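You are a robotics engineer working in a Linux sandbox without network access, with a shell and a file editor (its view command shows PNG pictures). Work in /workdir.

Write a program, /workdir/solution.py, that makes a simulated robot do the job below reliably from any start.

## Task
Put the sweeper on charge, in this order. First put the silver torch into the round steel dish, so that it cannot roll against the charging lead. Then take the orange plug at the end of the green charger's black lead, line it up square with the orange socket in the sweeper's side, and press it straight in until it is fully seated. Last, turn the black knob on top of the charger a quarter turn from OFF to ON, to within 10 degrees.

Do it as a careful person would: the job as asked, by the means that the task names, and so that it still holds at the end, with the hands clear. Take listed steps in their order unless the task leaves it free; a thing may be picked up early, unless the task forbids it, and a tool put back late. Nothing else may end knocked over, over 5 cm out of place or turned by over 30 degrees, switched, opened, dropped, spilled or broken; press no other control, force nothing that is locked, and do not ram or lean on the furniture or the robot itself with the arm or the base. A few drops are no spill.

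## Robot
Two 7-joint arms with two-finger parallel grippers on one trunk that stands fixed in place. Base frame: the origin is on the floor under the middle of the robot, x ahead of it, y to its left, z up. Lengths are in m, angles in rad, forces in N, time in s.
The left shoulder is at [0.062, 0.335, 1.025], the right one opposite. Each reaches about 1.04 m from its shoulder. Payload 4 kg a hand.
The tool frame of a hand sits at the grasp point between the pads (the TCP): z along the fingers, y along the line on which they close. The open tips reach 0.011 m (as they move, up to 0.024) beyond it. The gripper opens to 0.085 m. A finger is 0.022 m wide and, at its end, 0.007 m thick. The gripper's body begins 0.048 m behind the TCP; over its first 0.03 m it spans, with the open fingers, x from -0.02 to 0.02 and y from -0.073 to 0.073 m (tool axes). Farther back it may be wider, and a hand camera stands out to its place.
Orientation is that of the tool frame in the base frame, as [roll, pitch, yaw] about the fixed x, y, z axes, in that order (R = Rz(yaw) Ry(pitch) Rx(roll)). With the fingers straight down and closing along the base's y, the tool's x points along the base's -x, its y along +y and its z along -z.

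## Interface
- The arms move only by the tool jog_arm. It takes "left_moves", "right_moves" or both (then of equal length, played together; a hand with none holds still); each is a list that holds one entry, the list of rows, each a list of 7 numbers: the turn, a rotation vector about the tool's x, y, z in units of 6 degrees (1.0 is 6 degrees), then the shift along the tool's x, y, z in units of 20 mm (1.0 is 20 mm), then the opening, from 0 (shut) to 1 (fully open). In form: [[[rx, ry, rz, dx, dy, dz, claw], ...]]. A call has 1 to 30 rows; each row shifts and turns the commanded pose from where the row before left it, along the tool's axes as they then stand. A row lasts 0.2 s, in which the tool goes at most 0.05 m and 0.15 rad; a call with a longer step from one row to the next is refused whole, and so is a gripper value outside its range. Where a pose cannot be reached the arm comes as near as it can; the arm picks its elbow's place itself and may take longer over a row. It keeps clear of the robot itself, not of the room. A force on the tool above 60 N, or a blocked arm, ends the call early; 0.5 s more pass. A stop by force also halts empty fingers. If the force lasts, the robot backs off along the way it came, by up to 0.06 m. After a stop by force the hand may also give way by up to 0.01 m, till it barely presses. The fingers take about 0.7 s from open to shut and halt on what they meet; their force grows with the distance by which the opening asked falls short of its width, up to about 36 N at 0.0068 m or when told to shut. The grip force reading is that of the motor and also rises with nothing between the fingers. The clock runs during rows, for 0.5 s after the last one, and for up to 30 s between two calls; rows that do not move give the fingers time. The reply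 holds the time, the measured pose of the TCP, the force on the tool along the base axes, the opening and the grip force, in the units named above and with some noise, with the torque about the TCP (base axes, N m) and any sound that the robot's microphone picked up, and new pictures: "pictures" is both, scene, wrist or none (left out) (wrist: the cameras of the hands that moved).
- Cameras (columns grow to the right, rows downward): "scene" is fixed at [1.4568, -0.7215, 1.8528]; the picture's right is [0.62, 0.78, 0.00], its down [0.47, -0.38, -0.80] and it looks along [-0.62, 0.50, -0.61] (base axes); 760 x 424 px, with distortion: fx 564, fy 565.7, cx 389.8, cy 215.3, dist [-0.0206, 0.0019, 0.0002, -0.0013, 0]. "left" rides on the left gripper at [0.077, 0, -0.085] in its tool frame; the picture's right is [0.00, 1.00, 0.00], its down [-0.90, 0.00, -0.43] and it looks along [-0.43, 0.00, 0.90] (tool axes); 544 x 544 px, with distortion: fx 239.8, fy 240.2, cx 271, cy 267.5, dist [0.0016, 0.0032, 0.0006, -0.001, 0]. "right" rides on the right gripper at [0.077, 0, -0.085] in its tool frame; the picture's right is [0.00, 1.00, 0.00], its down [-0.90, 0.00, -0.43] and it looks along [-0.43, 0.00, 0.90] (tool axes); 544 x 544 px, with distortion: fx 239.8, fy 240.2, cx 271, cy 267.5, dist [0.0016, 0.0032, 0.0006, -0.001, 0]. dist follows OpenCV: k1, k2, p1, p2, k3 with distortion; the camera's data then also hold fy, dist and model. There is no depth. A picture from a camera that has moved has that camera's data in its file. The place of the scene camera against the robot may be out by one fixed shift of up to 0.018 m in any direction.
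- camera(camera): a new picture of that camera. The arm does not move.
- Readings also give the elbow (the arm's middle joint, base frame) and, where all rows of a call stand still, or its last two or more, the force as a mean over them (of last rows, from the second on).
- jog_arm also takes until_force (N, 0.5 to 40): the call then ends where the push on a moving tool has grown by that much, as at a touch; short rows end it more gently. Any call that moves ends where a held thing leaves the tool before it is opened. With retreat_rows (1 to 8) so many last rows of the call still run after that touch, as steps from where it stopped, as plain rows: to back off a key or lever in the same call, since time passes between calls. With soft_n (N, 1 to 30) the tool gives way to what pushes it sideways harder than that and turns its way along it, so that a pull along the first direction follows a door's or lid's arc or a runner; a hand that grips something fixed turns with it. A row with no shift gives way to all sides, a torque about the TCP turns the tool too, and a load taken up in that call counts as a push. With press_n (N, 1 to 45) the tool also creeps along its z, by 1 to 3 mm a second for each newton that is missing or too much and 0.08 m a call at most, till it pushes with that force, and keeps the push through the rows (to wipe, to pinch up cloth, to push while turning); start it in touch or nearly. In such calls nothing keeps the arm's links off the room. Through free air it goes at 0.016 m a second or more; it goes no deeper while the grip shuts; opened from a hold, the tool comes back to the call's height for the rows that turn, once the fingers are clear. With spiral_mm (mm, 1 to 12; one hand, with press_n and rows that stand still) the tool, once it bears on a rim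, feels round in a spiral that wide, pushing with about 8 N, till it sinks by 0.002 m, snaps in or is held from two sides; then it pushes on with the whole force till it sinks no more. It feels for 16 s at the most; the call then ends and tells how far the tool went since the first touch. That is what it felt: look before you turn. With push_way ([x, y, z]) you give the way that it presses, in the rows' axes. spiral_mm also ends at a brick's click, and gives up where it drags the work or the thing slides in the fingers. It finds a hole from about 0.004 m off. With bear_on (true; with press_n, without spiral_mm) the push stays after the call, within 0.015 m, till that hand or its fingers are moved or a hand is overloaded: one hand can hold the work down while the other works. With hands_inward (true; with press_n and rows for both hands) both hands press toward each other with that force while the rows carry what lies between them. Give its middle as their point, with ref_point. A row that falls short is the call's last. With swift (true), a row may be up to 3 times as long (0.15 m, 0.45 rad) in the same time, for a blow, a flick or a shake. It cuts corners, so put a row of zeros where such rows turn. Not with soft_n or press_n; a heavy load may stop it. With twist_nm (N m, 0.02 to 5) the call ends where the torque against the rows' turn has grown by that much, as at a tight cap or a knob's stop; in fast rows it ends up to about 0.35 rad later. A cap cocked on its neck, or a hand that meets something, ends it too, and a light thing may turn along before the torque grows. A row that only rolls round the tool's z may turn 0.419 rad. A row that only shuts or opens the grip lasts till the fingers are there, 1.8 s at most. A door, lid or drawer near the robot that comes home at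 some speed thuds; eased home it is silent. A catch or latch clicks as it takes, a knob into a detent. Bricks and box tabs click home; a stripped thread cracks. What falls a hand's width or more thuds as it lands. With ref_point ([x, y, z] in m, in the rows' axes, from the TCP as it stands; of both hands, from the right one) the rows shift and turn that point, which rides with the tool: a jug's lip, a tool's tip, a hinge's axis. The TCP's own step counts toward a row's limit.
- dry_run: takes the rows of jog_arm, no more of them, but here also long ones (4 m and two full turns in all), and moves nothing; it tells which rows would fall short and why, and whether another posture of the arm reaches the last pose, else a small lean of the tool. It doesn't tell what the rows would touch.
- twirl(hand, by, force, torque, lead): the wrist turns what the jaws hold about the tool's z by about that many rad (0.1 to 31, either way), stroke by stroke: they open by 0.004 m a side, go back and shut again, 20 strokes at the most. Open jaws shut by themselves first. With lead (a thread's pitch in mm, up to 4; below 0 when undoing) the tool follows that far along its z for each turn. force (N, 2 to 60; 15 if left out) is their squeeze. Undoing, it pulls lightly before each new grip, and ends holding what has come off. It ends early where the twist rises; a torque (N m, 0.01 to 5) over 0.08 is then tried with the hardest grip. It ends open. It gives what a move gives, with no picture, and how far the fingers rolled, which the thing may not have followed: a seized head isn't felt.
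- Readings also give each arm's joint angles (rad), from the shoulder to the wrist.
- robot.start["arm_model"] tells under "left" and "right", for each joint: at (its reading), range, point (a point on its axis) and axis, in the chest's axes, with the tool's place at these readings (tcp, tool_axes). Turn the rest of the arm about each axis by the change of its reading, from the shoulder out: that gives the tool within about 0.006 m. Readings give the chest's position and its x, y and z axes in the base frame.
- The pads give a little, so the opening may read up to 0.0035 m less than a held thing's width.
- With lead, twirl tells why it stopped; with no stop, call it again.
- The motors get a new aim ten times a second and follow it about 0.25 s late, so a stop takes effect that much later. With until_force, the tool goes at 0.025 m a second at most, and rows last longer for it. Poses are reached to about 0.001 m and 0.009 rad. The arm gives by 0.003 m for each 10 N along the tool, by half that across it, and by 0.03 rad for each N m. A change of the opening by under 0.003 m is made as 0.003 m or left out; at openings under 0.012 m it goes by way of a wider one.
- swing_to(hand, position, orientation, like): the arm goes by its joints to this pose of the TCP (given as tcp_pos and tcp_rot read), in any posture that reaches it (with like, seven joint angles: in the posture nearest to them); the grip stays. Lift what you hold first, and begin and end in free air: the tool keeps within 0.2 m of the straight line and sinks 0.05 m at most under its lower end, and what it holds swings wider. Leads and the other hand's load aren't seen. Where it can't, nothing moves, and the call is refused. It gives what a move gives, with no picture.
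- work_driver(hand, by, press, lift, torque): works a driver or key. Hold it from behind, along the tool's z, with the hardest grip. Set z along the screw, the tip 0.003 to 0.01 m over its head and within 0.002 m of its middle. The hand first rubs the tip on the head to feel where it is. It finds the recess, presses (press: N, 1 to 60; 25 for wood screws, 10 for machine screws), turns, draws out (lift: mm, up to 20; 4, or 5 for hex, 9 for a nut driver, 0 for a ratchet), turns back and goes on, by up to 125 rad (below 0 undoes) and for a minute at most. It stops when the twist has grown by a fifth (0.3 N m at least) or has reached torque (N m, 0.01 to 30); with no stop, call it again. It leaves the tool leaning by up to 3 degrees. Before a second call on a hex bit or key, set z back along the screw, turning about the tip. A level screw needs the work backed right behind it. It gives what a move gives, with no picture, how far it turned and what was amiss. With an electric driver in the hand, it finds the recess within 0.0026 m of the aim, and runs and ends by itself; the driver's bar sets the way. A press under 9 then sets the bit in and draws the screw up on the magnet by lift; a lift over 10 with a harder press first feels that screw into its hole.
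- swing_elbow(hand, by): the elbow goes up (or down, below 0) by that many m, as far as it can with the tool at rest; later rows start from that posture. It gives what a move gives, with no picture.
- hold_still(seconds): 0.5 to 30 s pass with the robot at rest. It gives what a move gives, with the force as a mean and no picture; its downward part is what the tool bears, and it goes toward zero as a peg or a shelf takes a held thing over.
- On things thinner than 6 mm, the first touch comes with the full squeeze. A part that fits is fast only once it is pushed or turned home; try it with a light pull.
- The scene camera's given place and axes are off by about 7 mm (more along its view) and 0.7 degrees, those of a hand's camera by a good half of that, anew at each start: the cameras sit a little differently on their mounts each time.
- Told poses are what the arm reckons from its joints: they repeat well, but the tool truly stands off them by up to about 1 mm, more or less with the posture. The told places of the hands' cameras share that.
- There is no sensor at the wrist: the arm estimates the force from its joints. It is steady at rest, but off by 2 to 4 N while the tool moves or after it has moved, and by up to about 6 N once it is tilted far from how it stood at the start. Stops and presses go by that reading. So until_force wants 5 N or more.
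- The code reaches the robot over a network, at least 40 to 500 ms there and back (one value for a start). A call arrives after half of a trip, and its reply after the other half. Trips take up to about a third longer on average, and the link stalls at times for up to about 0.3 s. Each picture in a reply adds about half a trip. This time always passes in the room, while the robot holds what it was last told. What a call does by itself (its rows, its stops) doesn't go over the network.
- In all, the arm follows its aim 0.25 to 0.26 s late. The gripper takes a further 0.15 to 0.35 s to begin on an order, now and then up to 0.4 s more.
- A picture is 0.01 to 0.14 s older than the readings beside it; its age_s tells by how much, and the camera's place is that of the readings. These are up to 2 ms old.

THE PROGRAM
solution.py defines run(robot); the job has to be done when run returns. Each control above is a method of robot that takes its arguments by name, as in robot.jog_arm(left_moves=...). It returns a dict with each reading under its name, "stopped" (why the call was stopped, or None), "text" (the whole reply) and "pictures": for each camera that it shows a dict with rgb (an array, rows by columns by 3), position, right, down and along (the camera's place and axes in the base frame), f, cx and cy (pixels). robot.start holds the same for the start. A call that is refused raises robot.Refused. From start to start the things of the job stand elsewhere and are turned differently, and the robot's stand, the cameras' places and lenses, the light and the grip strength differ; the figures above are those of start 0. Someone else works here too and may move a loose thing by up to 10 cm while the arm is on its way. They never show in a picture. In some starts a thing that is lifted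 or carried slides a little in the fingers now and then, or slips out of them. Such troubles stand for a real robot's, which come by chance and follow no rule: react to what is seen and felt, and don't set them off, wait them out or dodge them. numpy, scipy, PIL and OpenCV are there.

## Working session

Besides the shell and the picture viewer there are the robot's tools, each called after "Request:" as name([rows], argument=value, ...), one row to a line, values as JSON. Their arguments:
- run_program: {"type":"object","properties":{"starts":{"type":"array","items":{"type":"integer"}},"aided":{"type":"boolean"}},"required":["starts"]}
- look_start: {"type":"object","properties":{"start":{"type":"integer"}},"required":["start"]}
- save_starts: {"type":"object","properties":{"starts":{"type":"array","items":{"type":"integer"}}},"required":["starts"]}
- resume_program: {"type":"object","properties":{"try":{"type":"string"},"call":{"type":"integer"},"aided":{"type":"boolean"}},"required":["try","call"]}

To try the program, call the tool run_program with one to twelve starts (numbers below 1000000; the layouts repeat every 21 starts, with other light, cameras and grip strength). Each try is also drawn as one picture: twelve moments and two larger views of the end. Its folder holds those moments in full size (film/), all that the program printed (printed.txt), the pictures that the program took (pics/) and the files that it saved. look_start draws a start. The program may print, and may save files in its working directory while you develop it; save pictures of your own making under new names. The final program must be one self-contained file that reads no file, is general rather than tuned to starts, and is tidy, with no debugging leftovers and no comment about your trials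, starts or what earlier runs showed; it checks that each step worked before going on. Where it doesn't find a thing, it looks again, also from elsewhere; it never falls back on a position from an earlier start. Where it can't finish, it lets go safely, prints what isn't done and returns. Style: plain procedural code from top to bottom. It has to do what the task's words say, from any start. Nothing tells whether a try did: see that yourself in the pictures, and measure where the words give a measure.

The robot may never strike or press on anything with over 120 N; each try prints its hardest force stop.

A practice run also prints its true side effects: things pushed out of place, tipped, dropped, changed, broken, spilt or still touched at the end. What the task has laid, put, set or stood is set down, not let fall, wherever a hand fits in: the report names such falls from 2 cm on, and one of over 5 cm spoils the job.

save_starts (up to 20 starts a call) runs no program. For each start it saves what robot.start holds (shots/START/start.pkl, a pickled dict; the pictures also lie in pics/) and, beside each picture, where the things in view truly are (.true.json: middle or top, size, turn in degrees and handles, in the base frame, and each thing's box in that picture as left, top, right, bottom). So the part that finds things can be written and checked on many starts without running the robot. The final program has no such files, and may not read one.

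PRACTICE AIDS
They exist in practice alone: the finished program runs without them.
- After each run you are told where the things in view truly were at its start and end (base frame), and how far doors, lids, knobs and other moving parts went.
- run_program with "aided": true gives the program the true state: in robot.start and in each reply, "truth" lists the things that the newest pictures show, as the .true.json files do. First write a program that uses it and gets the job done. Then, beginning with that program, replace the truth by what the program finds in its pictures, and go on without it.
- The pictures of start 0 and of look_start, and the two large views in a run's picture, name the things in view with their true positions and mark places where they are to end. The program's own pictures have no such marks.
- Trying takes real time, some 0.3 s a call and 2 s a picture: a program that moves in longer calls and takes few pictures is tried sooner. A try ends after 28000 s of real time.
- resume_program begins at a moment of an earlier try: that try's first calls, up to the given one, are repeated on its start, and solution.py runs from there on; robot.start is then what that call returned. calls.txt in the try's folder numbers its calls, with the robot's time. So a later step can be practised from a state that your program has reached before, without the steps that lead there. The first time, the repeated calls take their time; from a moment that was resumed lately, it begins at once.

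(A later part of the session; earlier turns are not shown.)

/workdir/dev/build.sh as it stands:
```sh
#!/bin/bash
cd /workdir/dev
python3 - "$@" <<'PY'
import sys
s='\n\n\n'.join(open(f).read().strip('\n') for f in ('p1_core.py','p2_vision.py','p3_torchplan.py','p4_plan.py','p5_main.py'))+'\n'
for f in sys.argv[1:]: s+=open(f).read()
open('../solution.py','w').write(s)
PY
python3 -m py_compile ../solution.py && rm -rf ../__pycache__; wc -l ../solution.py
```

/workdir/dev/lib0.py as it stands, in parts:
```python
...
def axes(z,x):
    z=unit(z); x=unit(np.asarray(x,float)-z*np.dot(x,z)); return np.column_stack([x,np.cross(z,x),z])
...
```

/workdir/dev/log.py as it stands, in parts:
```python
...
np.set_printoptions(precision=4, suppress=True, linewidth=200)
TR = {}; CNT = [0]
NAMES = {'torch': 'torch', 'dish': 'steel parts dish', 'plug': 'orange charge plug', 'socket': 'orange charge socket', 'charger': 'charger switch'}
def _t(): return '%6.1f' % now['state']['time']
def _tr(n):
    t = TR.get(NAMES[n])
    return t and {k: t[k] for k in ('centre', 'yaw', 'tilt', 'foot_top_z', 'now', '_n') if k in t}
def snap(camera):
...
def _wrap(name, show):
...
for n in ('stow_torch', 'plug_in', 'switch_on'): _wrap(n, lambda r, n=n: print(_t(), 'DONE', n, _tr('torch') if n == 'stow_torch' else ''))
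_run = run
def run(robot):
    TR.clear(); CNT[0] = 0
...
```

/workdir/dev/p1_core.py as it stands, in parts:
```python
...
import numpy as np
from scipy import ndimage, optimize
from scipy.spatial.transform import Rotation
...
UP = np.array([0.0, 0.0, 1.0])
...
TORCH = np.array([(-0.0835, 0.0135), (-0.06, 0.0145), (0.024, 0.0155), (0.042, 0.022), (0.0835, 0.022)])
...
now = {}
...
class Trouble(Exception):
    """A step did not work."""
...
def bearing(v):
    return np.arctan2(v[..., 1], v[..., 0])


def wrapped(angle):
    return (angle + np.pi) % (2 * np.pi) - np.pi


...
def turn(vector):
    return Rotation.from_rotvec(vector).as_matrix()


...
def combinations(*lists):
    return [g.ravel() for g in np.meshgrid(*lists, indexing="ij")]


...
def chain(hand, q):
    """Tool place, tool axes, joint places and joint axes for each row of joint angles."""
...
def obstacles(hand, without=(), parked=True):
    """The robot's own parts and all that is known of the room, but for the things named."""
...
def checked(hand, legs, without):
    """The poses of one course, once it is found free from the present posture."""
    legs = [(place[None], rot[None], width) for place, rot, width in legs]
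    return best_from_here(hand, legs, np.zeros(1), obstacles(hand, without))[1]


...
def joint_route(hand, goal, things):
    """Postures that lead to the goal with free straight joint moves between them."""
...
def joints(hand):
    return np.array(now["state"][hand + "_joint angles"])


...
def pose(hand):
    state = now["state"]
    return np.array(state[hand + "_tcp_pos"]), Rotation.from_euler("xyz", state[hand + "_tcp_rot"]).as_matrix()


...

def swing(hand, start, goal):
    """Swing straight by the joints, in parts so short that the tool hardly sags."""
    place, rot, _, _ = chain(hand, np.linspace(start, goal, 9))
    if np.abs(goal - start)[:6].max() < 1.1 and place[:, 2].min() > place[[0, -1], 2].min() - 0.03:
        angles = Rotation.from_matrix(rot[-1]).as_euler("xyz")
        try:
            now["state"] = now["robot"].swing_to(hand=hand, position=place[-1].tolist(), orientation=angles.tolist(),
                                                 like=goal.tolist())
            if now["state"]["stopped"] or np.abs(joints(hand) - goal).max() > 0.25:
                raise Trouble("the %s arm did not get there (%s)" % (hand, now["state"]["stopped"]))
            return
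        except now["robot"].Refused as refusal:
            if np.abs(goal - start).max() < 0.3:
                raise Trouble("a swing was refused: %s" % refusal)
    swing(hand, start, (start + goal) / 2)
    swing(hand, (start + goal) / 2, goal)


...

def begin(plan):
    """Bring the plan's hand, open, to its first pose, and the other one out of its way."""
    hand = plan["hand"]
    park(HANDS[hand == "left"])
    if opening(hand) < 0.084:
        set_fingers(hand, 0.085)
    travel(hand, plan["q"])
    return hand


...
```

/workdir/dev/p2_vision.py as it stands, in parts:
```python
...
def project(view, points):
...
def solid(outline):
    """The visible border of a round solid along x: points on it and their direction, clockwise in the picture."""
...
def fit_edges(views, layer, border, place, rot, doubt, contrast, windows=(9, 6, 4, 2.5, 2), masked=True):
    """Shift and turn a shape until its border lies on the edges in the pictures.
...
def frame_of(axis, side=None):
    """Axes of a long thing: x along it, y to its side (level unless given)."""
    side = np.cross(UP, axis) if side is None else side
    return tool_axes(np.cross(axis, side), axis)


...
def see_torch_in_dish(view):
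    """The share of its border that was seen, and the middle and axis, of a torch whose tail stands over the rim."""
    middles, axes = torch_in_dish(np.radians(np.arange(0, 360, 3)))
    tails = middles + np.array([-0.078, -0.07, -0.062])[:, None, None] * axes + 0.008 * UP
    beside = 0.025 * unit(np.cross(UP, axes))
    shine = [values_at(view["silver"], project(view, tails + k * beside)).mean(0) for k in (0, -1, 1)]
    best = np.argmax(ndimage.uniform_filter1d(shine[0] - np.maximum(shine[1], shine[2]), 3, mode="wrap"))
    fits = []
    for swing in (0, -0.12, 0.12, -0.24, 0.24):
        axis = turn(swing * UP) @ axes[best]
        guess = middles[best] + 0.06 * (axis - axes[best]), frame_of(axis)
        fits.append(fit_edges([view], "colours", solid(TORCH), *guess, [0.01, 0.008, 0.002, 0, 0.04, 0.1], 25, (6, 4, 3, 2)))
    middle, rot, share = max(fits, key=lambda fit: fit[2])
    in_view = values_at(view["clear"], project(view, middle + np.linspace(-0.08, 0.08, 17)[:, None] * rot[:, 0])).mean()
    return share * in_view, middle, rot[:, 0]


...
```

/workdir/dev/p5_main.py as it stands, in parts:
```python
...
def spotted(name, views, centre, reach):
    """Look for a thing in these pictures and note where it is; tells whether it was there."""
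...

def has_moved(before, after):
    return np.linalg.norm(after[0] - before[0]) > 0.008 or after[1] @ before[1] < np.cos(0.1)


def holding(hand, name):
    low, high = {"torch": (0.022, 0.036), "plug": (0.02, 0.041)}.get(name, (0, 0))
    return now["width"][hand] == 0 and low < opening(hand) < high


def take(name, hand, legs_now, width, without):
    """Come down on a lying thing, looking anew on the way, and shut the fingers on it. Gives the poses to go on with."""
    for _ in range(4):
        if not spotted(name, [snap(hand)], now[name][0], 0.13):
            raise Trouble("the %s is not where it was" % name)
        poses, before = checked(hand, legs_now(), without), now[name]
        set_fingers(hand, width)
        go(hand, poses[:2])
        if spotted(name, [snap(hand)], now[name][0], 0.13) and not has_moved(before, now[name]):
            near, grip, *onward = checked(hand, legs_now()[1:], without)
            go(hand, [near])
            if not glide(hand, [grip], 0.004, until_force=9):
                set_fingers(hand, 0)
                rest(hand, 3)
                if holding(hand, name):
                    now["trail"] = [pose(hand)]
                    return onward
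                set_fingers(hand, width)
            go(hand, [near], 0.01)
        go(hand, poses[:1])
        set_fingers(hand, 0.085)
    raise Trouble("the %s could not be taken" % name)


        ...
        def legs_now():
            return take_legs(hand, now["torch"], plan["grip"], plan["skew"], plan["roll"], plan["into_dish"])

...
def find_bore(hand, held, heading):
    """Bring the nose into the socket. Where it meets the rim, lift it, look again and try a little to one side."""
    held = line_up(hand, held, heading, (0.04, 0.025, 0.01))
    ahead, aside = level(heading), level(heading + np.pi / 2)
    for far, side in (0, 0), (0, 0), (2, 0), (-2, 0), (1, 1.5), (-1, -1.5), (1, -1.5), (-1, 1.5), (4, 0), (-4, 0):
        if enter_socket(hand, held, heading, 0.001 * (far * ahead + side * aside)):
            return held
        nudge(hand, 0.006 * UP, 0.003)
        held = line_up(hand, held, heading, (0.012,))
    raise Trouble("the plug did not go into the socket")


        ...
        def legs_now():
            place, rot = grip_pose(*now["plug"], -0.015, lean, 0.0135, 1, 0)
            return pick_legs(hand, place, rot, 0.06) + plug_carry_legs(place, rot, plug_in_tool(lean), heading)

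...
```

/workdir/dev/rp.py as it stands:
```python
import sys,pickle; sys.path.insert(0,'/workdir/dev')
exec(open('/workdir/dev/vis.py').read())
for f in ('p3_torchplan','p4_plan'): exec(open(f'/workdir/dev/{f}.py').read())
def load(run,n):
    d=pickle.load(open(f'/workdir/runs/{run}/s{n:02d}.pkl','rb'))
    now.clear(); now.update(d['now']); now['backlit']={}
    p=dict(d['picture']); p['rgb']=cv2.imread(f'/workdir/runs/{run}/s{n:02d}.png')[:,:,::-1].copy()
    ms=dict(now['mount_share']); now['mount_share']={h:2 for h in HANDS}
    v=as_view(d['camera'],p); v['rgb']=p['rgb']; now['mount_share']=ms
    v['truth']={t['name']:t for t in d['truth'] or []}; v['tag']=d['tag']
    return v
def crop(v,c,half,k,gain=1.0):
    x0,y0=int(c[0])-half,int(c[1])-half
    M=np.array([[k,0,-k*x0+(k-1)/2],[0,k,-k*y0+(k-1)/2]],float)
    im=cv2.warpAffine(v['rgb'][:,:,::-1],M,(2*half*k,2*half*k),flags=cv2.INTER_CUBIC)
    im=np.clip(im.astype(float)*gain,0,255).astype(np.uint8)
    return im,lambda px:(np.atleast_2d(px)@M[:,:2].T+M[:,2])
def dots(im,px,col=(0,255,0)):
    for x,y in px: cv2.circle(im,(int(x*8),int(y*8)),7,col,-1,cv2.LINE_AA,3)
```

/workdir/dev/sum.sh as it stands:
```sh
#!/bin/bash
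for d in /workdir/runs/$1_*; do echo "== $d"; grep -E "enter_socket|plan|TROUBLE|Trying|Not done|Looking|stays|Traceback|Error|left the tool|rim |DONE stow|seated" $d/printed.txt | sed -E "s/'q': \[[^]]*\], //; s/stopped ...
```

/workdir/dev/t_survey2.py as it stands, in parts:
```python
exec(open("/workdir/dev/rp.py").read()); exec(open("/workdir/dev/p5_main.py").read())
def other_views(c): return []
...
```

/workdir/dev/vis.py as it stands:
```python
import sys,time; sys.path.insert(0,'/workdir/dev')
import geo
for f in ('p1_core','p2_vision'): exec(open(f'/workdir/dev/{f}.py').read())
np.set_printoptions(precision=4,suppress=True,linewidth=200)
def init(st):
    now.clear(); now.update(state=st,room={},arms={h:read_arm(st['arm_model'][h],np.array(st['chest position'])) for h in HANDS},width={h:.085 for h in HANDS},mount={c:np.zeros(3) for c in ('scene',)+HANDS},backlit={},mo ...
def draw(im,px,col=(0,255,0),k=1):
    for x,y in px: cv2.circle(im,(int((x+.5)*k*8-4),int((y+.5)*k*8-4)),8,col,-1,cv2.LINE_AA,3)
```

```bash
cd /workdir/dev; python3 - <<'E'
import re
s=open('p1_core.py').read()
old=s[s.index('def swing(hand, start, goal):'):s.index('def begin(plan):')]
new='''def stands_in(hand, q):
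    """Whether the arm is in this posture. Turns that cancel each other in the shoulder don't count."""
    tcp, _, points, _ = chain(hand, np.array([joints(hand), q]))
    apart = np.linalg.norm(np.vstack([tcp[0] - tcp[1], points[0] - points[1]]), axis=1).max()
    return apart < 0.06 and np.abs(joints(hand) - q)[3:].max() < 0.3


def swing(hand, start, goal):
    """Swing straight by the joints, in parts so short that the tool hardly sags; tells whether the arm kept to them."""
    place, rot, _, _ = chain(hand, np.linspace(start, goal, 9))
    if np.abs(goal - start)[:6].max() < 1.1 and place[:, 2].min() > place[[0, -1], 2].min() - 0.03:
        angles = Rotation.from_matrix(rot[-1]).as_euler("xyz")
        try:
            now["state"] = now["robot"].swing_to(hand=hand, position=place[-1].tolist(), orientation=angles.tolist(),
                                                 like=goal.tolist())
            if now["state"]["stopped"]:
                raise Trouble("the %s arm was stopped (%s)" % (hand, now["state"]["stopped"]))
            return stands_in(hand, goal)
        except now["robot"].Refused as refusal:
            if np.abs(goal - start).max() < 0.3:
                raise Trouble("a swing was refused: %s" % refusal)
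    return swing(hand, start, (start + goal) / 2) and swing(hand, (start + goal) / 2, goal)


def travel(hand, goal):
    """Bring the arm into a posture, round all that is known."""
    for _ in range(3):
        route = [joints(hand)] + joint_route(hand, goal, obstacles(hand, parked=False))
        if all(swing(hand, start, end) for start, end in zip(route, route[1:])):
            return
    if np.linalg.norm(pose(hand)[0] - chain(hand, goal)[0][0]) > 0.015:
        raise Trouble("the %s arm did not get where it was sent" % hand)


def park(hand):
    if not stands_in(hand, now["home"][hand]):
        travel(hand, now["home"][hand])


'''
s=s.replace(old,new).replace('from scipy import ndimage, optimize','from scipy import ndimage')
open('p1_core.py','w').write(s)

s=open('p5_main.py').read()
old=s[s.index('def has_moved('):s.index('def holding(')]
new='''def has_stayed(name, view):
    """Look at a lying thing from close by. The hand may hide an end of it, so its place along its axis is kept."""
    before, axis_before = now[name]
    if not spotted(name, [view], before, 0.13):
        return False
    middle, axis = now[name]
    along = (middle - before) @ axis
    if abs(along) > 0.018 or np.linalg.norm(middle - along * axis - before) > 0.008 or axis @ axis_before < np.cos(0.1):
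        return False
    now[name] = middle - along * axis, axis
    return True


'''
s=s.replace(old,new)
s=s.replace('''        poses, before = checked(hand, legs_now(), without), now[name]
''','''        poses = checked(hand, legs_now(), without)
''').replace('''if spotted(name, [snap(hand)], now[name][0], 0.13) and not has_moved(before, now[name]):''','''if has_stayed(name, snap(hand)):''')
s=s.replace("(0, 0), (0, 0), (2, 0), (-2, 0), (1, 1.5)","(0, 0), (0, 0), (-2, 0), (2, 0), (1, 1.5)")
open('p5_main.py','w').write(s)

s=open('log.py').read()
s=s.replace("TR = {}; CNT = [0]\n","""TR = {}; CNT = [0]
import builtins, sys
def print(*a, **k):
    with open('log.txt', 'a') as f: builtins.print(*a, file=f)
    if a and isinstance(a[0], str) and a[0][:1].isupper() and not a[0].startswith('TROUBLE'): builtins.print(*a)
""")
s=s.replace("_run = run\n","""def _sw(r, hand, start, goal):
    if np.abs(joints(hand) - goal).max() > 0.1: print(_t(), '  swing', r, hand, np.round(joints(hand), 2), np.round(goal, 2))
_wrap('swing', _sw)
_run = run
""")
open('log.py','w').write(s)
s=open('sum.sh').read().replace('printed.txt','log.txt').replace('|seated','|seated|swing')
open('sum.sh','w').write(s)
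E
cat > /tmp/t.py <<'E'
exec(open('/workdir/dev/rp.py').read())
import glob
out=[]
for run in sorted(glob.glob('/workdir/runs/01[35]_*')):
    run=run.split('/')[-1]
    for f in sorted(glob.glob(f'/workdir/runs/{run}/s*.pkl')):
        n=int(f[-6:-4]); d=pickle.load(open(f,'rb'))
        if d['tag']!='look_at': continue
        t={t['name']:t for t in d['truth']}.get('torch')
        if not t or t['centre'][2]<0.94: continue
        v=load(run,n)
        sh,m,a=see_torch_in_dish(v)
        print(run,n,'%.2f'%sh,np.round(1000*(m-t['centre'])),'%.0f'%np.degrees(wrapped(bearing(a)-np.radians(t['yaw']))),'dish err',np.round(1000*(now['dish']-v['truth']['steel parts dish']['centre'])),'off',np.round(1000*(np.array(t['centre'])-v['truth']['steel parts dish']['centre'])))
        if sh<0.55:
            c=project(v,now['dish']); im,f=crop(v,c,100,3)
            rot=frame_of(a); p,_=solid(TORCH)(lambda p:project(v,m+p@rot.T)); dots(im,f(project(v,m+p@rot.T))[::2])
            out.append(im)
cv2.imwrite('/workdir/dev/m1.png',np.vstack([np.hstack((out+[out[0]*0]*6)[i:i+3]) for i in range(0,min(len(out),6),3)]))
E
python3 /tmp/t.py
```

```text
013_start2 6 0.68 [-2. -3. -4.] 1 dish err [-1. -0. 21.] off [-22. -15.  31.]
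013_start3 12 0.66 [ 4.  3. -4.] -2 dish err [-2. -0. 21.] off [-33.  -7.  30.]
013_start4 15 0.67 [-2.  4. -5.] -1 dish err [-3.  1. 21.] off [-22.  -6.  30.]
013_start5 10 0.72 [-2. -0. -4.] 0 dish err [-1.  2. 21.] off [-24.  -8.  31.]
013_start5 11 0.67 [ 1. -4. -5.] -0 dish err [-3. -0. 21.] off [-24.  -8.  31.]
013_start6 6 0.68 [ 1.  5. -4.] -0 dish err [-2.  4. 21.] off [15. 22. 31.]
013_start7 10 0.75 [-3. -4. -4.] -1 dish err [-0. -1. 21.] off [-22.  -9.  31.]
013_start7 12 0.74 [ 1. -2. -6.] 0 dish err [-2. -0. 21.] off [-22.  -9.  31.]
015_start10 5 0.63 [ 2.  3. -4.] 1 dish err [-1. -0. 21.] off [10. 20. 31.]
015_start11 9 0.67 [-1.  1. -4.] 1 dish err [ 0.  2. 21.] off [-20.  -6.  30.]
015_start12 25 0.36 [ 9. -1. -3.] 6 dish err [-0. -2. 21.] off [18.  3. 30.]
015_start12 27 0.57 [ 6. -1. -4.] 0 dish err [ 1. -2. 21.] off [18.  3. 30.]
015_start13 5 0.76 [-0.  1. -6.] 1 dish err [-0.  1. 21.] off [-22.   4.  31.]
015_start8 5 0.64 [ 5.  0. -5.] -1 dish err [ 0.  3. 21.] off [24. -6. 32.]
015_start9 9 0.79 [ 1.  2. -5.] 0 dish err [-1.  2. 21.] off [-31.   3.  32.]
```

View /workdir/dev/m1.png

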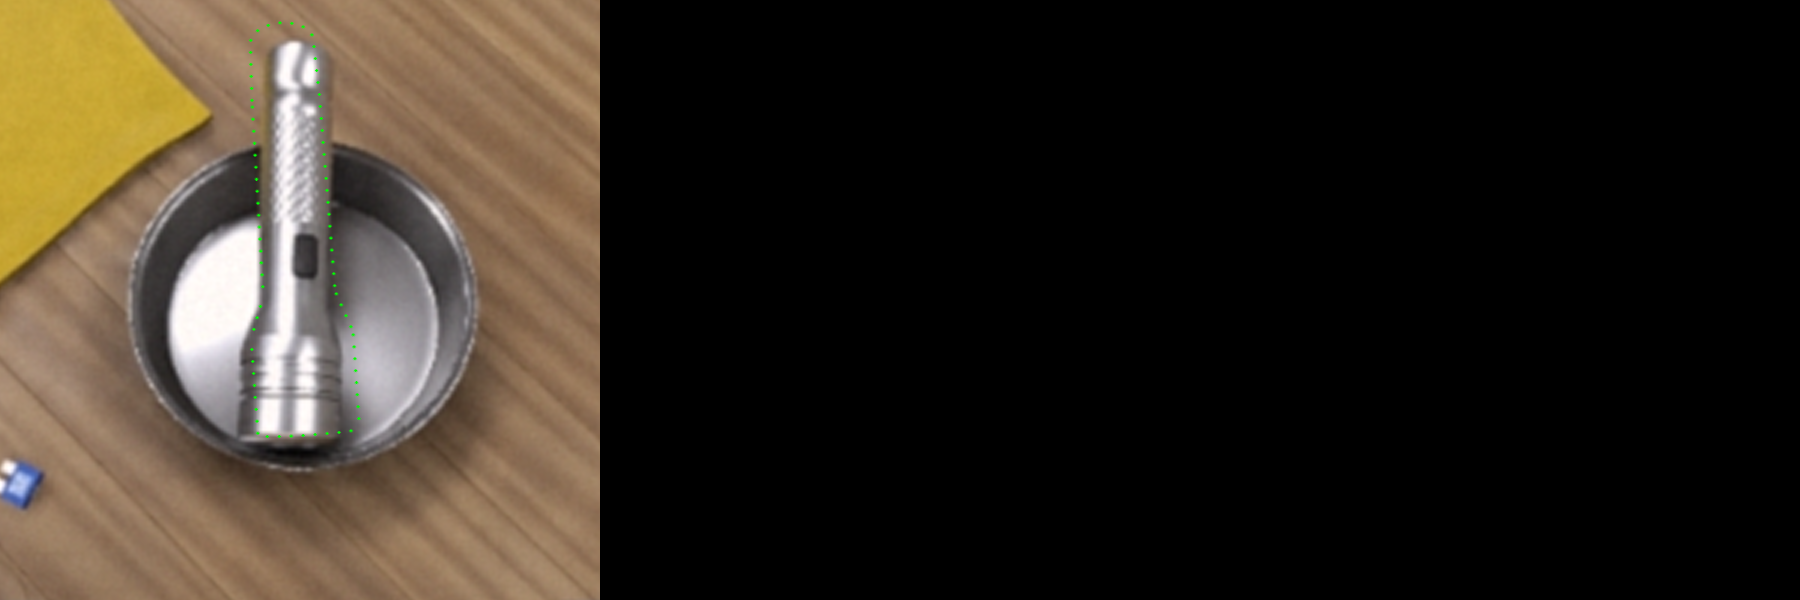

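```bash
cd /workdir/dev; python3 - <<'E'
s=open('p2_vision.py').read()
old=s[s.index("    for swing in (0, -0.12, 0.12, -0.24, 0.24):"):s.index("    middle, rot, share = max(fits, key=lambda fit: fit[2])\n    in_view")]
new='''    for slide, swing in zip(*combinations([0, 0.009, -0.009], [0, -0.1, 0.1, -0.2, 0.2])):
        axis = turn(swing * UP) @ axes[best]
        guess = middles[best] + 0.06 * (axis - axes[best]) + slide * axis, frame_of(axis)
        fits.append(fit_edges([view], "colours", solid(TORCH), *guess, [0.01, 0.008, 0.002, 0, 0.04, 0.1], 25, (6, 4, 3, 2)))
        if fits[-1][2] > 0.7:
            break
'''
s=s.replace(old,new)
open('p2_vision.py','w').write(s)
E
cat > /tmp/t2.py <<'E'
exec(open('/workdir/dev/rp.py').read())
import glob
mx=0
for run in sorted(glob.glob('/workdir/runs/01[35]_*')):
    run=run.split('/')[-1]
    for f in sorted(glob.glob(f'/workdir/runs/{run}/s*.pkl')):
        n=int(f[-6:-4]); d=pickle.load(open(f,'rb'))
        if d['tag'] not in('look_at','take'): continue
        t={t['name']:t for t in d['truth']}.get('torch')
        if not t or t['centre'][2]>0.94 or d['camera']=='scene': continue
        v=load(run,n); t0=time.time()
        sh,m,a=see_torch_in_dish(v); print('%.2f'%sh,end=' ')
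print(time.time()-t0)
E
python3 /tmp/t.py; python3 /tmp/t2.py; ./build.sh log.py
```

```text
013_start2 6 0.68 [-2. -3. -4.] 1 dish err [-1. -0. 21.] off [-22. -15.  31.]
013_start3 12 0.66 [ 4.  3. -4.] -2 dish err [-2. -0. 21.] off [-33.  -7.  30.]
013_start4 15 0.67 [-2.  4. -5.] -1 dish err [-3.  1. 21.] off [-22.  -6.  30.]
013_start5 10 0.72 [-2. -0. -4.] 0 dish err [-1.  2. 21.] off [-24.  -8.  31.]
013_start5 11 0.67 [ 1. -4. -5.] -0 dish err [-3. -0. 21.] off [-24.  -8.  31.]
013_start6 6 0.68 [ 1.  5. -4.] -0 dish err [-2.  4. 21.] off [15. 22. 31.]
013_start7 10 0.75 [-3. -4. -4.] -1 dish err [-0. -1. 21.] off [-22.  -9.  31.]
013_start7 12 0.74 [ 1. -2. -6.] 0 dish err [-2. -0. 21.] off [-22.  -9.  31.]
015_start10 5 0.64 [ 2.  3. -4.] 1 dish err [-1. -0. 21.] off [10. 20. 31.]
015_start11 9 0.71 [ 0.  1. -5.] 1 dish err [ 0.  2. 21.] off [-20.  -6.  30.]
015_start12 25 0.65 [ 3. -1. -4.] 1 dish err [-0. -2. 21.] off [18.  3. 30.]
015_start12 27 0.63 [-0. -0. -5.] 0 dish err [ 1. -2. 21.] off [18.  3. 30.]
015_start13 5 0.76 [-0.  1. -6.] 1 dish err [-0.  1. 21.] off [-22.   4.  31.]
015_start8 5 0.64 [ 5.  0. -5.] -1 dish err [ 0.  3. 21.] off [24. -6. 32.]
015_start9 9 0.79 [ 1.  2. -5.] 0 dish err [-1.  2. 21.] off [-31.   3.  32.]
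0.24 0.12 0.09 0.19 0.13 0.13 0.13 0.16 0.03 0.10 0.17 0.03 0.17 0.12 0.14 0.17 0.11 0.03 0.23 0.21 0.23 0.03 0.27 0.16 0.06 0.14 0.21 0.18 0.19 0.00 0.00 0.16 0.14 0.13 0.19 0.22 0.25 0.17 0.14 0.08 0.26 0.13 0.11 0.16 0.22 0.19 0.15 0.13 0.12 0.13 0.06 0.13 0.07 0.12 0.06 0.14 0.14 0.07 0.12 0.05 0.17 0.06 0.13 0.05 0.14 0.12 0.07 0.12 0.09 0.16 0.10 0.07 0.23 0.11 0.06 0.20 0.21 0.15 0.14 0.16 0.12 0.3874173164367676
1644 ../solution.pyTraceback (most recent call last):
  File "/tmp/t.py", line 18, in <module>
    cv2.imwrite('/workdir/dev/m1.png',np.vstack([np.hstack((out+[out[0]*0]*6)[i:i+3]) for i in range(0,min(len(out),6),3)]))
                                      ~~~~~~~~~^^^^^^^^^^^^^^^^^^^^^^^^^^^^^^^^^^^^^^^^^^^^^^^^^^^^^^^^^^^^^^^^^^^^^^^^^^^^
    return _nx.concatenate(arrs, 0, dtype=dtype, casting=casting)
           ~~~~~~~~~~~~~~~^^^^^^^^^^^^^^^^^^^^^^^^^^^^^^^^^^^^^^^
ValueError: need at least one array to concatenate
```

Request:
run_program(starts=[14,15,16,17,18,19,20,21,22], aided=true)

```text
start 14: the program ran to its end; ended at 462 s after 296 calls; force stops 0; side effects: none; picture: runs/016_start14/film.png
truly, at the start (base frame, m): torch middle [0.899, -0.138, 0.922], turned 138.0 degrees; steel parts dish middle [0.926, 0.007, 0.921], turned -45.0 degrees; orange charge plug middle [0.689, 0.109, 0.918], turned -45.0 degrees; orange charge socket middle [0.568, 0.405, 0.859], turned -45.0 degrees; charger switch middle [0.431, -0.212, 1.01], turned to 0.0 degrees (shut 0.0, open 90.0); measuring jug middle [0.594, -0.339, 0.972], turned 55.0 degrees; charger cord middle [0.593, -0.041, 0.905]; sweeper key middle [0.594, 0.509, 1.165], turned -45.0 degrees
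truly, at the end (base frame, m): torch middle [0.899, -0.138, 0.922], turned 138.0 degrees; steel parts dish middle [0.926, 0.007, 0.921], turned -45.0 degrees; orange charge plug middle [0.689, 0.109, 0.918], turned -45.0 degrees; orange charge socket middle [0.568, 0.405, 0.859], turned -45.0 degrees; charger switch middle [0.431, -0.212, 1.01], turned to 0.0 degrees (shut 0.0, open 90.0); measuring jug middle [0.594, -0.339, 0.972], turned 55.0 degrees; charger cord middle [0.593, -0.041, 0.905]; sweeper key middle [0.594, 0.509, 1.165], turned -45.0 degrees
truly, parts that move: charger switch turns from 0 (shut) to 90 (open) degrees: 0 at the start, 0 to 0 on the way, 0 at the end; left cab door turns from 0 (shut) to 100 (open) degrees: 0 at the start, 0 to 0 on the way, 0 at the end
Trying again, since the torch could not be taken.
Trying again, since the torch could not be taken.
Trying again, since the torch could not be taken.
Trying again, since the torch could not be taken.
Trying again, since the torch could not be taken.
Trying again, since the torch could not be taken.
Trying again, since the torch could not be taken.
Trying again, since the torch could not be taken.
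Trying again, since the torch could not be taken.
Trying again, since the torch could not be taken.
Not done: torch into the dish; plug into the socket; knob to ON, since the torch does not lie in the dish.

start 15: the program ran to its end; ended at 192 s after 73 calls; force stops 0; side effects: none; picture: runs/016_start15/film.png
truly, at the start (base frame, m): torch middle [0.87, -0.203, 0.922], turned 49.0 degrees; steel parts dish middle [0.941, -0.019, 0.921], turned 130.0 degrees; orange charge plug middle [0.689, 0.109, 0.918], turned -45.0 degrees; orange charge socket middle [0.568, 0.405, 0.859], turned -45.0 degrees; charger switch middle [0.431, -0.212, 1.01], turned to 0.0 degrees (shut 0.0, open 90.0)
truly, at the end (base frame, m): torch middle [0.921, -0.026, 0.952], turned 18.0 degrees; steel parts dish middle [0.941, -0.019, 0.921], turned 130.0 degrees; orange charge plug middle [0.559, 0.396, 0.891], turned 133.0 degrees; orange charge socket middle [0.568, 0.405, 0.859], turned -45.0 degrees; charger switch middle [0.432, -0.212, 1.01], turned to 90.0 degrees (shut 0.0, open 90.0); charger cord middle [0.604, 0.126, 0.931]
truly, parts that move: charger switch turns from 0 (shut) to 90 (open) degrees: 0 at the start, 0 to 90 on the way, 90 at the end; red parking brake lever turns from 0 (shut) to 100 (open) degrees: -0 at the start, -0 to -0 on the way, -0 at the end; left drive lever turns from 0 (shut) to 12 (open) degrees: 0.1 at the start, 0.1 to 0.1 on the way, 0.1 at the end
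The sweeper is on charge.

start 16: the program ran to its end; ended at 192 s after 87 calls; force stops 0; side effects: none; picture: runs/016_start16/film.png
truly, at the start (base frame, m): torch middle [0.839, -0.092, 0.922], turned 144.0 degrees; steel parts dish middle [0.938, 0.015, 0.921], turned 125.0 degrees; orange charge plug middle [0.654, 0.144, 0.918], turned -45.0 degrees; orange charge socket middle [0.532, 0.441, 0.859], turned -45.0 degrees; charger switch middle [0.396, -0.176, 1.01], turned to 0.0 degrees (shut 0.0, open 90.0); measuring jug middle [0.559, -0.304, 0.972], turned 55.0 degrees; charger cord middle [0.557, -0.006, 0.905]; sweeper key middle [0.559, 0.544, 1.165], turned -45.0 degrees
truly, at the end (base frame, m): torch middle [0.959, 0.003, 0.95], turned 143.0 degrees; steel parts dish middle [0.938, 0.015, 0.921], turned 125.0 degrees; orange charge plug middle [0.523, 0.431, 0.891], turned 145.0 degrees; orange charge socket middle [0.532, 0.441, 0.859], turned -45.0 degrees; charger switch middle [0.396, -0.176, 1.01], turned to 89.9 degrees (shut 0.0, open 90.0); measuring jug middle [0.559, -0.304, 0.972], turned 55.0 degrees; charger cord middle [0.571, 0.164, 0.932]; sweeper key middle [0.559, 0.544, 1.165], turned -45.0 degrees
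truly, parts that move: charger switch turns from 0 (shut) to 90 (open) degrees: 0 at the start, 0 to 89.9 on the way, 89.9 at the end; red parking brake lever turns from 0 (shut) to 100 (open) degrees: -0 at the start, -0 to -0 on the way, -0 at the end; left drive lever turns from 0 (shut) to 12 (open) degrees: 0.1 at the start, 0.1 to 0.1 on the way, 0.1 at the end; outlet flap turns from 0 (shut) to 85 (open) degrees: -0 at the start, -0 to -0 on the way, -0 at the end
Trying again, since the torch slipped out of the fingers.
The sweeper is on charge.

start 17: the program ran to its end; ended at 158 s after 71 calls; force stops 0; side effects: none; picture: runs/016_start17/film.png
truly, at the start (base frame, m): torch middle [0.869, -0.101, 0.922], turned -37.0 degrees; steel parts dish middle [0.938, 0.033, 0.921], turned 129.0 degrees; orange charge plug middle [0.689, 0.109, 0.918], turned -45.0 degrees; orange charge socket middle [0.568, 0.405, 0.859], turned -45.0 degrees; charger switch middle [0.431, -0.212, 1.01], turned to 0.0 degrees (shut 0.0, open 90.0); measuring jug middle [0.594, -0.339, 0.972], turned 55.0 degrees; charger cord middle [0.593, -0.041, 0.905]; sweeper key middle [0.594, 0.509, 1.165], turned -45.0 degrees; blue horn button middle [0.631, 0.48, 1.155], slid to -0.0 (shut 0.0, open 0.004); left cab door middle [0.562, 0.414, 1.581], turned to 0.0 degrees (shut 0.0, open 100.0)
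truly, at the end (base frame, m): torch middle [0.915, 0.037, 0.952], turned -10.0 degrees; steel parts dish middle [0.938, 0.033, 0.921], turned 129.0 degrees; orange charge plug middle [0.559, 0.396, 0.891], turned 129.0 degrees; orange charge socket middle [0.568, 0.405, 0.859], turned -45.0 degrees; charger switch middle [0.432, -0.212, 1.01], turned to 89.7 degrees (shut 0.0, open 90.0); measuring jug middle [0.594, -0.339, 0.972], turned 55.0 degrees; sweeper key middle [0.594, 0.509, 1.165], turned -45.0 degrees; blue horn button middle [0.631, 0.48, 1.155], slid to -0.0 (shut 0.0, open 0.004); charger cord middle [0.603, 0.126, 0.931]; left cab door middle [0.562, 0.414, 1.581], turned to 0.0 degrees (shut 0.0, open 100.0)
truly, parts that move: charger switch turns from 0 (shut) to 90 (open) degrees: 0 at the start, 0 to 89.7 on the way, 89.7 at the end; blue horn button slides from 0 (shut) to 4 (open) mm: -0 at the start, -0 to -0 on the way, -0 at the end; left cab door turns from 0 (shut) to 100 (open) degrees: 0 at the start, 0 to 0 on the way, 0 at the end; red parking brake lever turns from 0 (shut) to 100 (open) degrees: -0 at the start, -0 to -0 on the way, -0 at the end; left drive lever turns from 0 (shut) to 12 (open) degrees: 0.1 at the start, 0.1 to 0.1 on the way, 0.1 at the end; outlet flap turns from 0 (shut) to 85 (open) degrees: -0 at the start, -0 to -0 on the way, -0 at the end
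The sweeper is on charge.

start 18: the program ran to its end; ended at 154 s after 85 calls; force stops 0; side effects: charge cord is still touched; picture: runs/016_start18/film.png
truly, at the start (base frame, m): torch middle [0.72, 0.47, 0.922], turned 90.0 degrees; steel parts dish middle [0.767, 0.668, 0.921], turned -66.0 degrees; orange charge plug middle [0.46, 0.565, 0.918], turned 0.0 degrees; orange charge socket middle [0.165, 0.688, 0.859], turned 0.0 degrees; charger switch middle [0.504, 0.155, 1.01], turned to 0.0 degrees (shut 0.0, open 90.0); charger cord middle [0.498, 0.39, 0.905]; blue horn button middle [0.157, 0.785, 1.155], slid to -0.0 (shut 0.0, open 0.004)
truly, at the end (base frame, m): torch middle [0.75, 0.653, 0.952], turned 39.0 degrees; steel parts dish middle [0.767, 0.668, 0.921], turned -66.0 degrees; orange charge plug middle [0.174, 0.665, 0.903], turned -175.0 degrees; orange charge socket middle [0.165, 0.688, 0.859], turned 0.0 degrees; charger switch middle [0.504, 0.155, 1.01], turned to 0.0 degrees (shut 0.0, open 90.0); charger cord middle [0.395, 0.435, 1.022]; measuring jug middle [0.71, 0.18, 0.972], turned 100.0 degrees
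truly, parts that move: charger switch turns from 0 (shut) to 90 (open) degrees: 0 at the start, 0 to 0 on the way, 0 at the end; blue horn button slides from 0 (shut) to 4 (open) mm: -0 at the start, -0 to -0 on the way, -0 at the end; red parking brake lever turns from 0 (shut) to 100 (open) degrees: -0 at the start, -0 to -0 on the way, -0 at the end; left drive lever turns from 0 (shut) to 12 (open) degrees: 0.1 at the start, 0.1 to 0.1 on the way, 0.1 at the end; outlet flap turns from 0 (shut) to 85 (open) degrees: -0 at the start, -0 to -0 on the way, -0 at the end
Trying again, since the left arm was stopped (stopped (left hand): the arm was blocked; the commanded pose is now the measured one).
Trying again, since the left arm was stopped (stopped (left hand): the arm was blocked; the commanded pose is now the measured one).
Trying again, since the left arm was stopped (stopped (left hand): the arm was blocked; the commanded pose is now the measured one).
Trying again, since the left arm was stopped (stopped (left hand): the arm was blocked; the commanded pose is now the measured one).
Trying again, since the left arm was stopped (stopped (left hand): the arm was blocked; the commanded pose is now the measured one).
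Not done: knob to ON, since the knob does not point to ON.
The left arm stays where it is, since the left arm was stopped (stopped (left hand): the arm was blocked; the commanded pose is now the measured one).

start 19: the program ran to its end; ended at 220 s after 92 calls; force stops 0; side effects: none; picture: runs/016_start19/film.png
truly, at the start (base frame, m): torch middle [0.886, -0.169, 0.922], turned -71.0 degrees; steel parts dish middle [0.993, -0.023, 0.921], turned -46.0 degrees; orange charge plug middle [0.689, 0.109, 0.918], turned -45.0 degrees; orange charge socket middle [0.568, 0.405, 0.859], turned -45.0 degrees; charger switch middle [0.431, -0.212, 1.01], turned to 0.0 degrees (shut 0.0, open 90.0); sweeper key middle [0.594, 0.509, 1.165], turned -45.0 degrees; blue horn button middle [0.631, 0.48, 1.155], slid to -0.0 (shut 0.0, open 0.004); key switch middle [0.594, 0.509, 1.145], turned to 0.0 degrees (shut 0.0, open 60.0)
truly, at the end (base frame, m): torch middle [0.961, -0.028, 0.952], turned 7.0 degrees; steel parts dish middle [0.993, -0.023, 0.921], turned -46.0 degrees; orange charge plug middle [0.559, 0.396, 0.891], turned 133.0 degrees; orange charge socket middle [0.568, 0.405, 0.859], turned -45.0 degrees; charger switch middle [0.432, -0.212, 1.01], turned to 90.0 degrees (shut 0.0, open 90.0); charger cord middle [0.604, 0.126, 0.931]; sweeper key middle [0.594, 0.509, 1.165], turned -45.0 degrees; blue horn button middle [0.631, 0.48, 1.155], slid to -0.0 (shut 0.0, open 0.004); key switch middle [0.594, 0.509, 1.145], turned to 0.0 degrees (shut 0.0, open 60.0)
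truly, parts that move: charger switch turns from 0 (shut) to 90 (open) degrees: 0 at the start, 0 to 90 on the way, 90 at the end; blue horn button slides from 0 (shut) to 4 (open) mm: -0 at the start, -0 to -0 on the way, -0 at the end; key switch turns from 0 (shut) to 60 (open) degrees: 0 at the start, 0 to 0 on the way, 0 at the end; red parking brake lever turns from 0 (shut) to 100 (open) degrees: -0 at the start, -0 to -0 on the way, -0 at the end; left drive lever turns from 0 (shut) to 12 (open) degrees: 0.1 at the start, 0.1 to 0.1 on the way, 0.1 at the end; outlet flap turns from 0 (shut) to 85 (open) degrees: -0 at the start, -0 to -0 on the way, -0 at the end
The sweeper is on charge.

start 20: the program ran to its end; ended at 201 s after 76 calls; force stops 0; side effects: none; picture: runs/016_start20/film.png
truly, at the start (base frame, m): torch middle [0.863, -0.173, 0.922], turned -7.0 degrees; steel parts dish middle [0.967, -0.02, 0.921], turned -132.0 degrees; orange charge plug middle [0.689, 0.109, 0.918], turned -45.0 degrees; orange charge socket middle [0.568, 0.405, 0.859], turned -45.0 degrees; charger switch middle [0.431, -0.212, 1.01], turned to 0.0 degrees (shut 0.0, open 90.0); measuring jug middle [0.594, -0.339, 0.972], turned 55.0 degrees; sweeper key middle [0.594, 0.509, 1.165], turned -45.0 degrees; blue horn button middle [0.631, 0.48, 1.155], slid to -0.0 (shut 0.0, open 0.004); charger cord middle [0.593, -0.041, 0.905]
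truly, at the end (base frame, m): torch middle [0.944, -0.011, 0.952], turned -10.0 degrees; steel parts dish middle [0.967, -0.02, 0.921], turned -132.0 degrees; orange charge plug middle [0.559, 0.396, 0.891], turned 132.0 degrees; orange charge socket middle [0.568, 0.405, 0.859], turned -45.0 degrees; charger switch middle [0.432, -0.212, 1.01], turned to 89.8 degrees (shut 0.0, open 90.0); charger cord middle [0.604, 0.126, 0.931]; measuring jug middle [0.594, -0.339, 0.972], turned 55.0 degrees; sweeper key middle [0.594, 0.509, 1.165], turned -45.0 degrees; blue horn button middle [0.631, 0.48, 1.155], slid to -0.0 (shut 0.0, open 0.004)
truly, parts that move: charger switch turns from 0 (shut) to 90 (open) degrees: 0 at the start, 0 to 89.8 on the way, 89.8 at the end; blue horn button slides from 0 (shut) to 4 (open) mm: -0 at the start, -0 to -0 on the way, -0 at the end; red parking brake lever turns from 0 (shut) to 100 (open) degrees: -0 at the start, -0 to -0 on the way, -0 at the end; left drive lever turns from 0 (shut) to 12 (open) degrees: 0.1 at the start, 0.1 to 0.1 on the way, 0.1 at the end; outlet flap turns from 0 (shut) to 85 (open) degrees: -0 at the start, -0 to -0 on the way, -0 at the end
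The sweeper is on charge.

start 21: the program ran to its end; ended at 214 s after 77 calls; force stops 0; side effects: none; picture: runs/016_start21/film.png
truly, at the start (base frame, m): torch middle [0.902, -0.158, 0.922], turned -56.0 degrees; steel parts dish middle [0.969, 0.003, 0.921], turned -49.0 degrees; orange charge plug middle [0.725, 0.074, 0.918], turned -45.0 degrees; orange charge socket middle [0.603, 0.37, 0.859], turned -45.0 degrees; charger switch middle [0.466, -0.247, 1.01], turned to 0.0 degrees (shut 0.0, open 90.0); charger cord middle [0.628, -0.076, 0.905]; sweeper key middle [0.629, 0.474, 1.165], turned -45.0 degrees
truly, at the end (base frame, m): torch middle [0.938, 0.009, 0.953], turned -11.0 degrees; steel parts dish middle [0.969, 0.003, 0.921], turned -49.0 degrees; orange charge plug middle [0.594, 0.361, 0.891], turned 132.0 degrees; orange charge socket middle [0.603, 0.37, 0.859], turned -45.0 degrees; charger switch middle [0.467, -0.247, 1.01], turned to 89.9 degrees (shut 0.0, open 90.0); charger cord middle [0.639, 0.091, 0.931]; sweeper key middle [0.629, 0.474, 1.165], turned -45.0 degrees
truly, parts that move: charger switch turns from 0 (shut) to 90 (open) degrees: 0 at the start, 0 to 89.9 on the way, 89.9 at the end; red parking brake lever turns from 0 (shut) to 100 (open) degrees: -0 at the start, -0 to -0 on the way, -0 at the end; left drive lever turns from 0 (shut) to 12 (open) degrees: 0.1 at the start, 0.1 to 0.1 on the way, 0.1 at the end; outlet flap turns from 0 (shut) to 85 (open) degrees: -0 at the start, -0 to -0 on the way, -0 at the end
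The sweeper is on charge.

start 22: the program ran to its end; ended at 193 s after 87 calls; force stops 0; side effects: none; picture: runs/016_start22/film.png
truly, at the start (base frame, m): torch middle [0.863, -0.105, 0.922], turned -62.0 degrees; steel parts dish middle [0.959, 0.055, 0.921], turned 44.0 degrees; orange charge plug middle [0.689, 0.18, 0.918], turned -45.0 degrees; orange charge socket middle [0.568, 0.476, 0.859], turned -45.0 degrees; charger switch middle [0.431, -0.141, 1.01], turned to 0.0 degrees (shut 0.0, open 90.0); measuring jug middle [0.594, -0.269, 0.972], turned 55.0 degrees; charger cord middle [0.593, 0.03, 0.905]
truly, at the end (base frame, m): torch middle [0.933, 0.057, 0.952], turned -19.0 degrees; steel parts dish middle [0.959, 0.055, 0.921], turned 44.0 degrees; orange charge plug middle [0.559, 0.467, 0.891], turned 132.0 degrees; orange charge socket middle [0.568, 0.476, 0.859], turned -45.0 degrees; charger switch middle [0.432, -0.141, 1.01], turned to 90.0 degrees (shut 0.0, open 90.0); measuring jug middle [0.594, -0.269, 0.972], turned 55.0 degrees; charger cord middle [0.604, 0.197, 0.931]
truly, parts that move: charger switch turns from 0 (shut) to 90 (open) degrees: 0 at the start, 0 to 90 on the way, 90 at the end; blue horn button slides from 0 (shut) to 4 (open) mm: -0 at the start, -0 to -0 on the way, -0 at the end; red parking brake lever turns from 0 (shut) to 100 (open) degrees: -0 at the start, -0 to -0 on the way, -0 at the end; left drive lever turns from 0 (shut) to 12 (open) degrees: 0.1 at the start, 0.1 to 0.1 on the way, 0.1 at the end; outlet flap turns from 0 (shut) to 85 (open) degrees: -0 at the start, -0 to -0 on the way, -0 at the end
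Trying again, since the torch slipped out of the fingers.
The sweeper is on charge.
```

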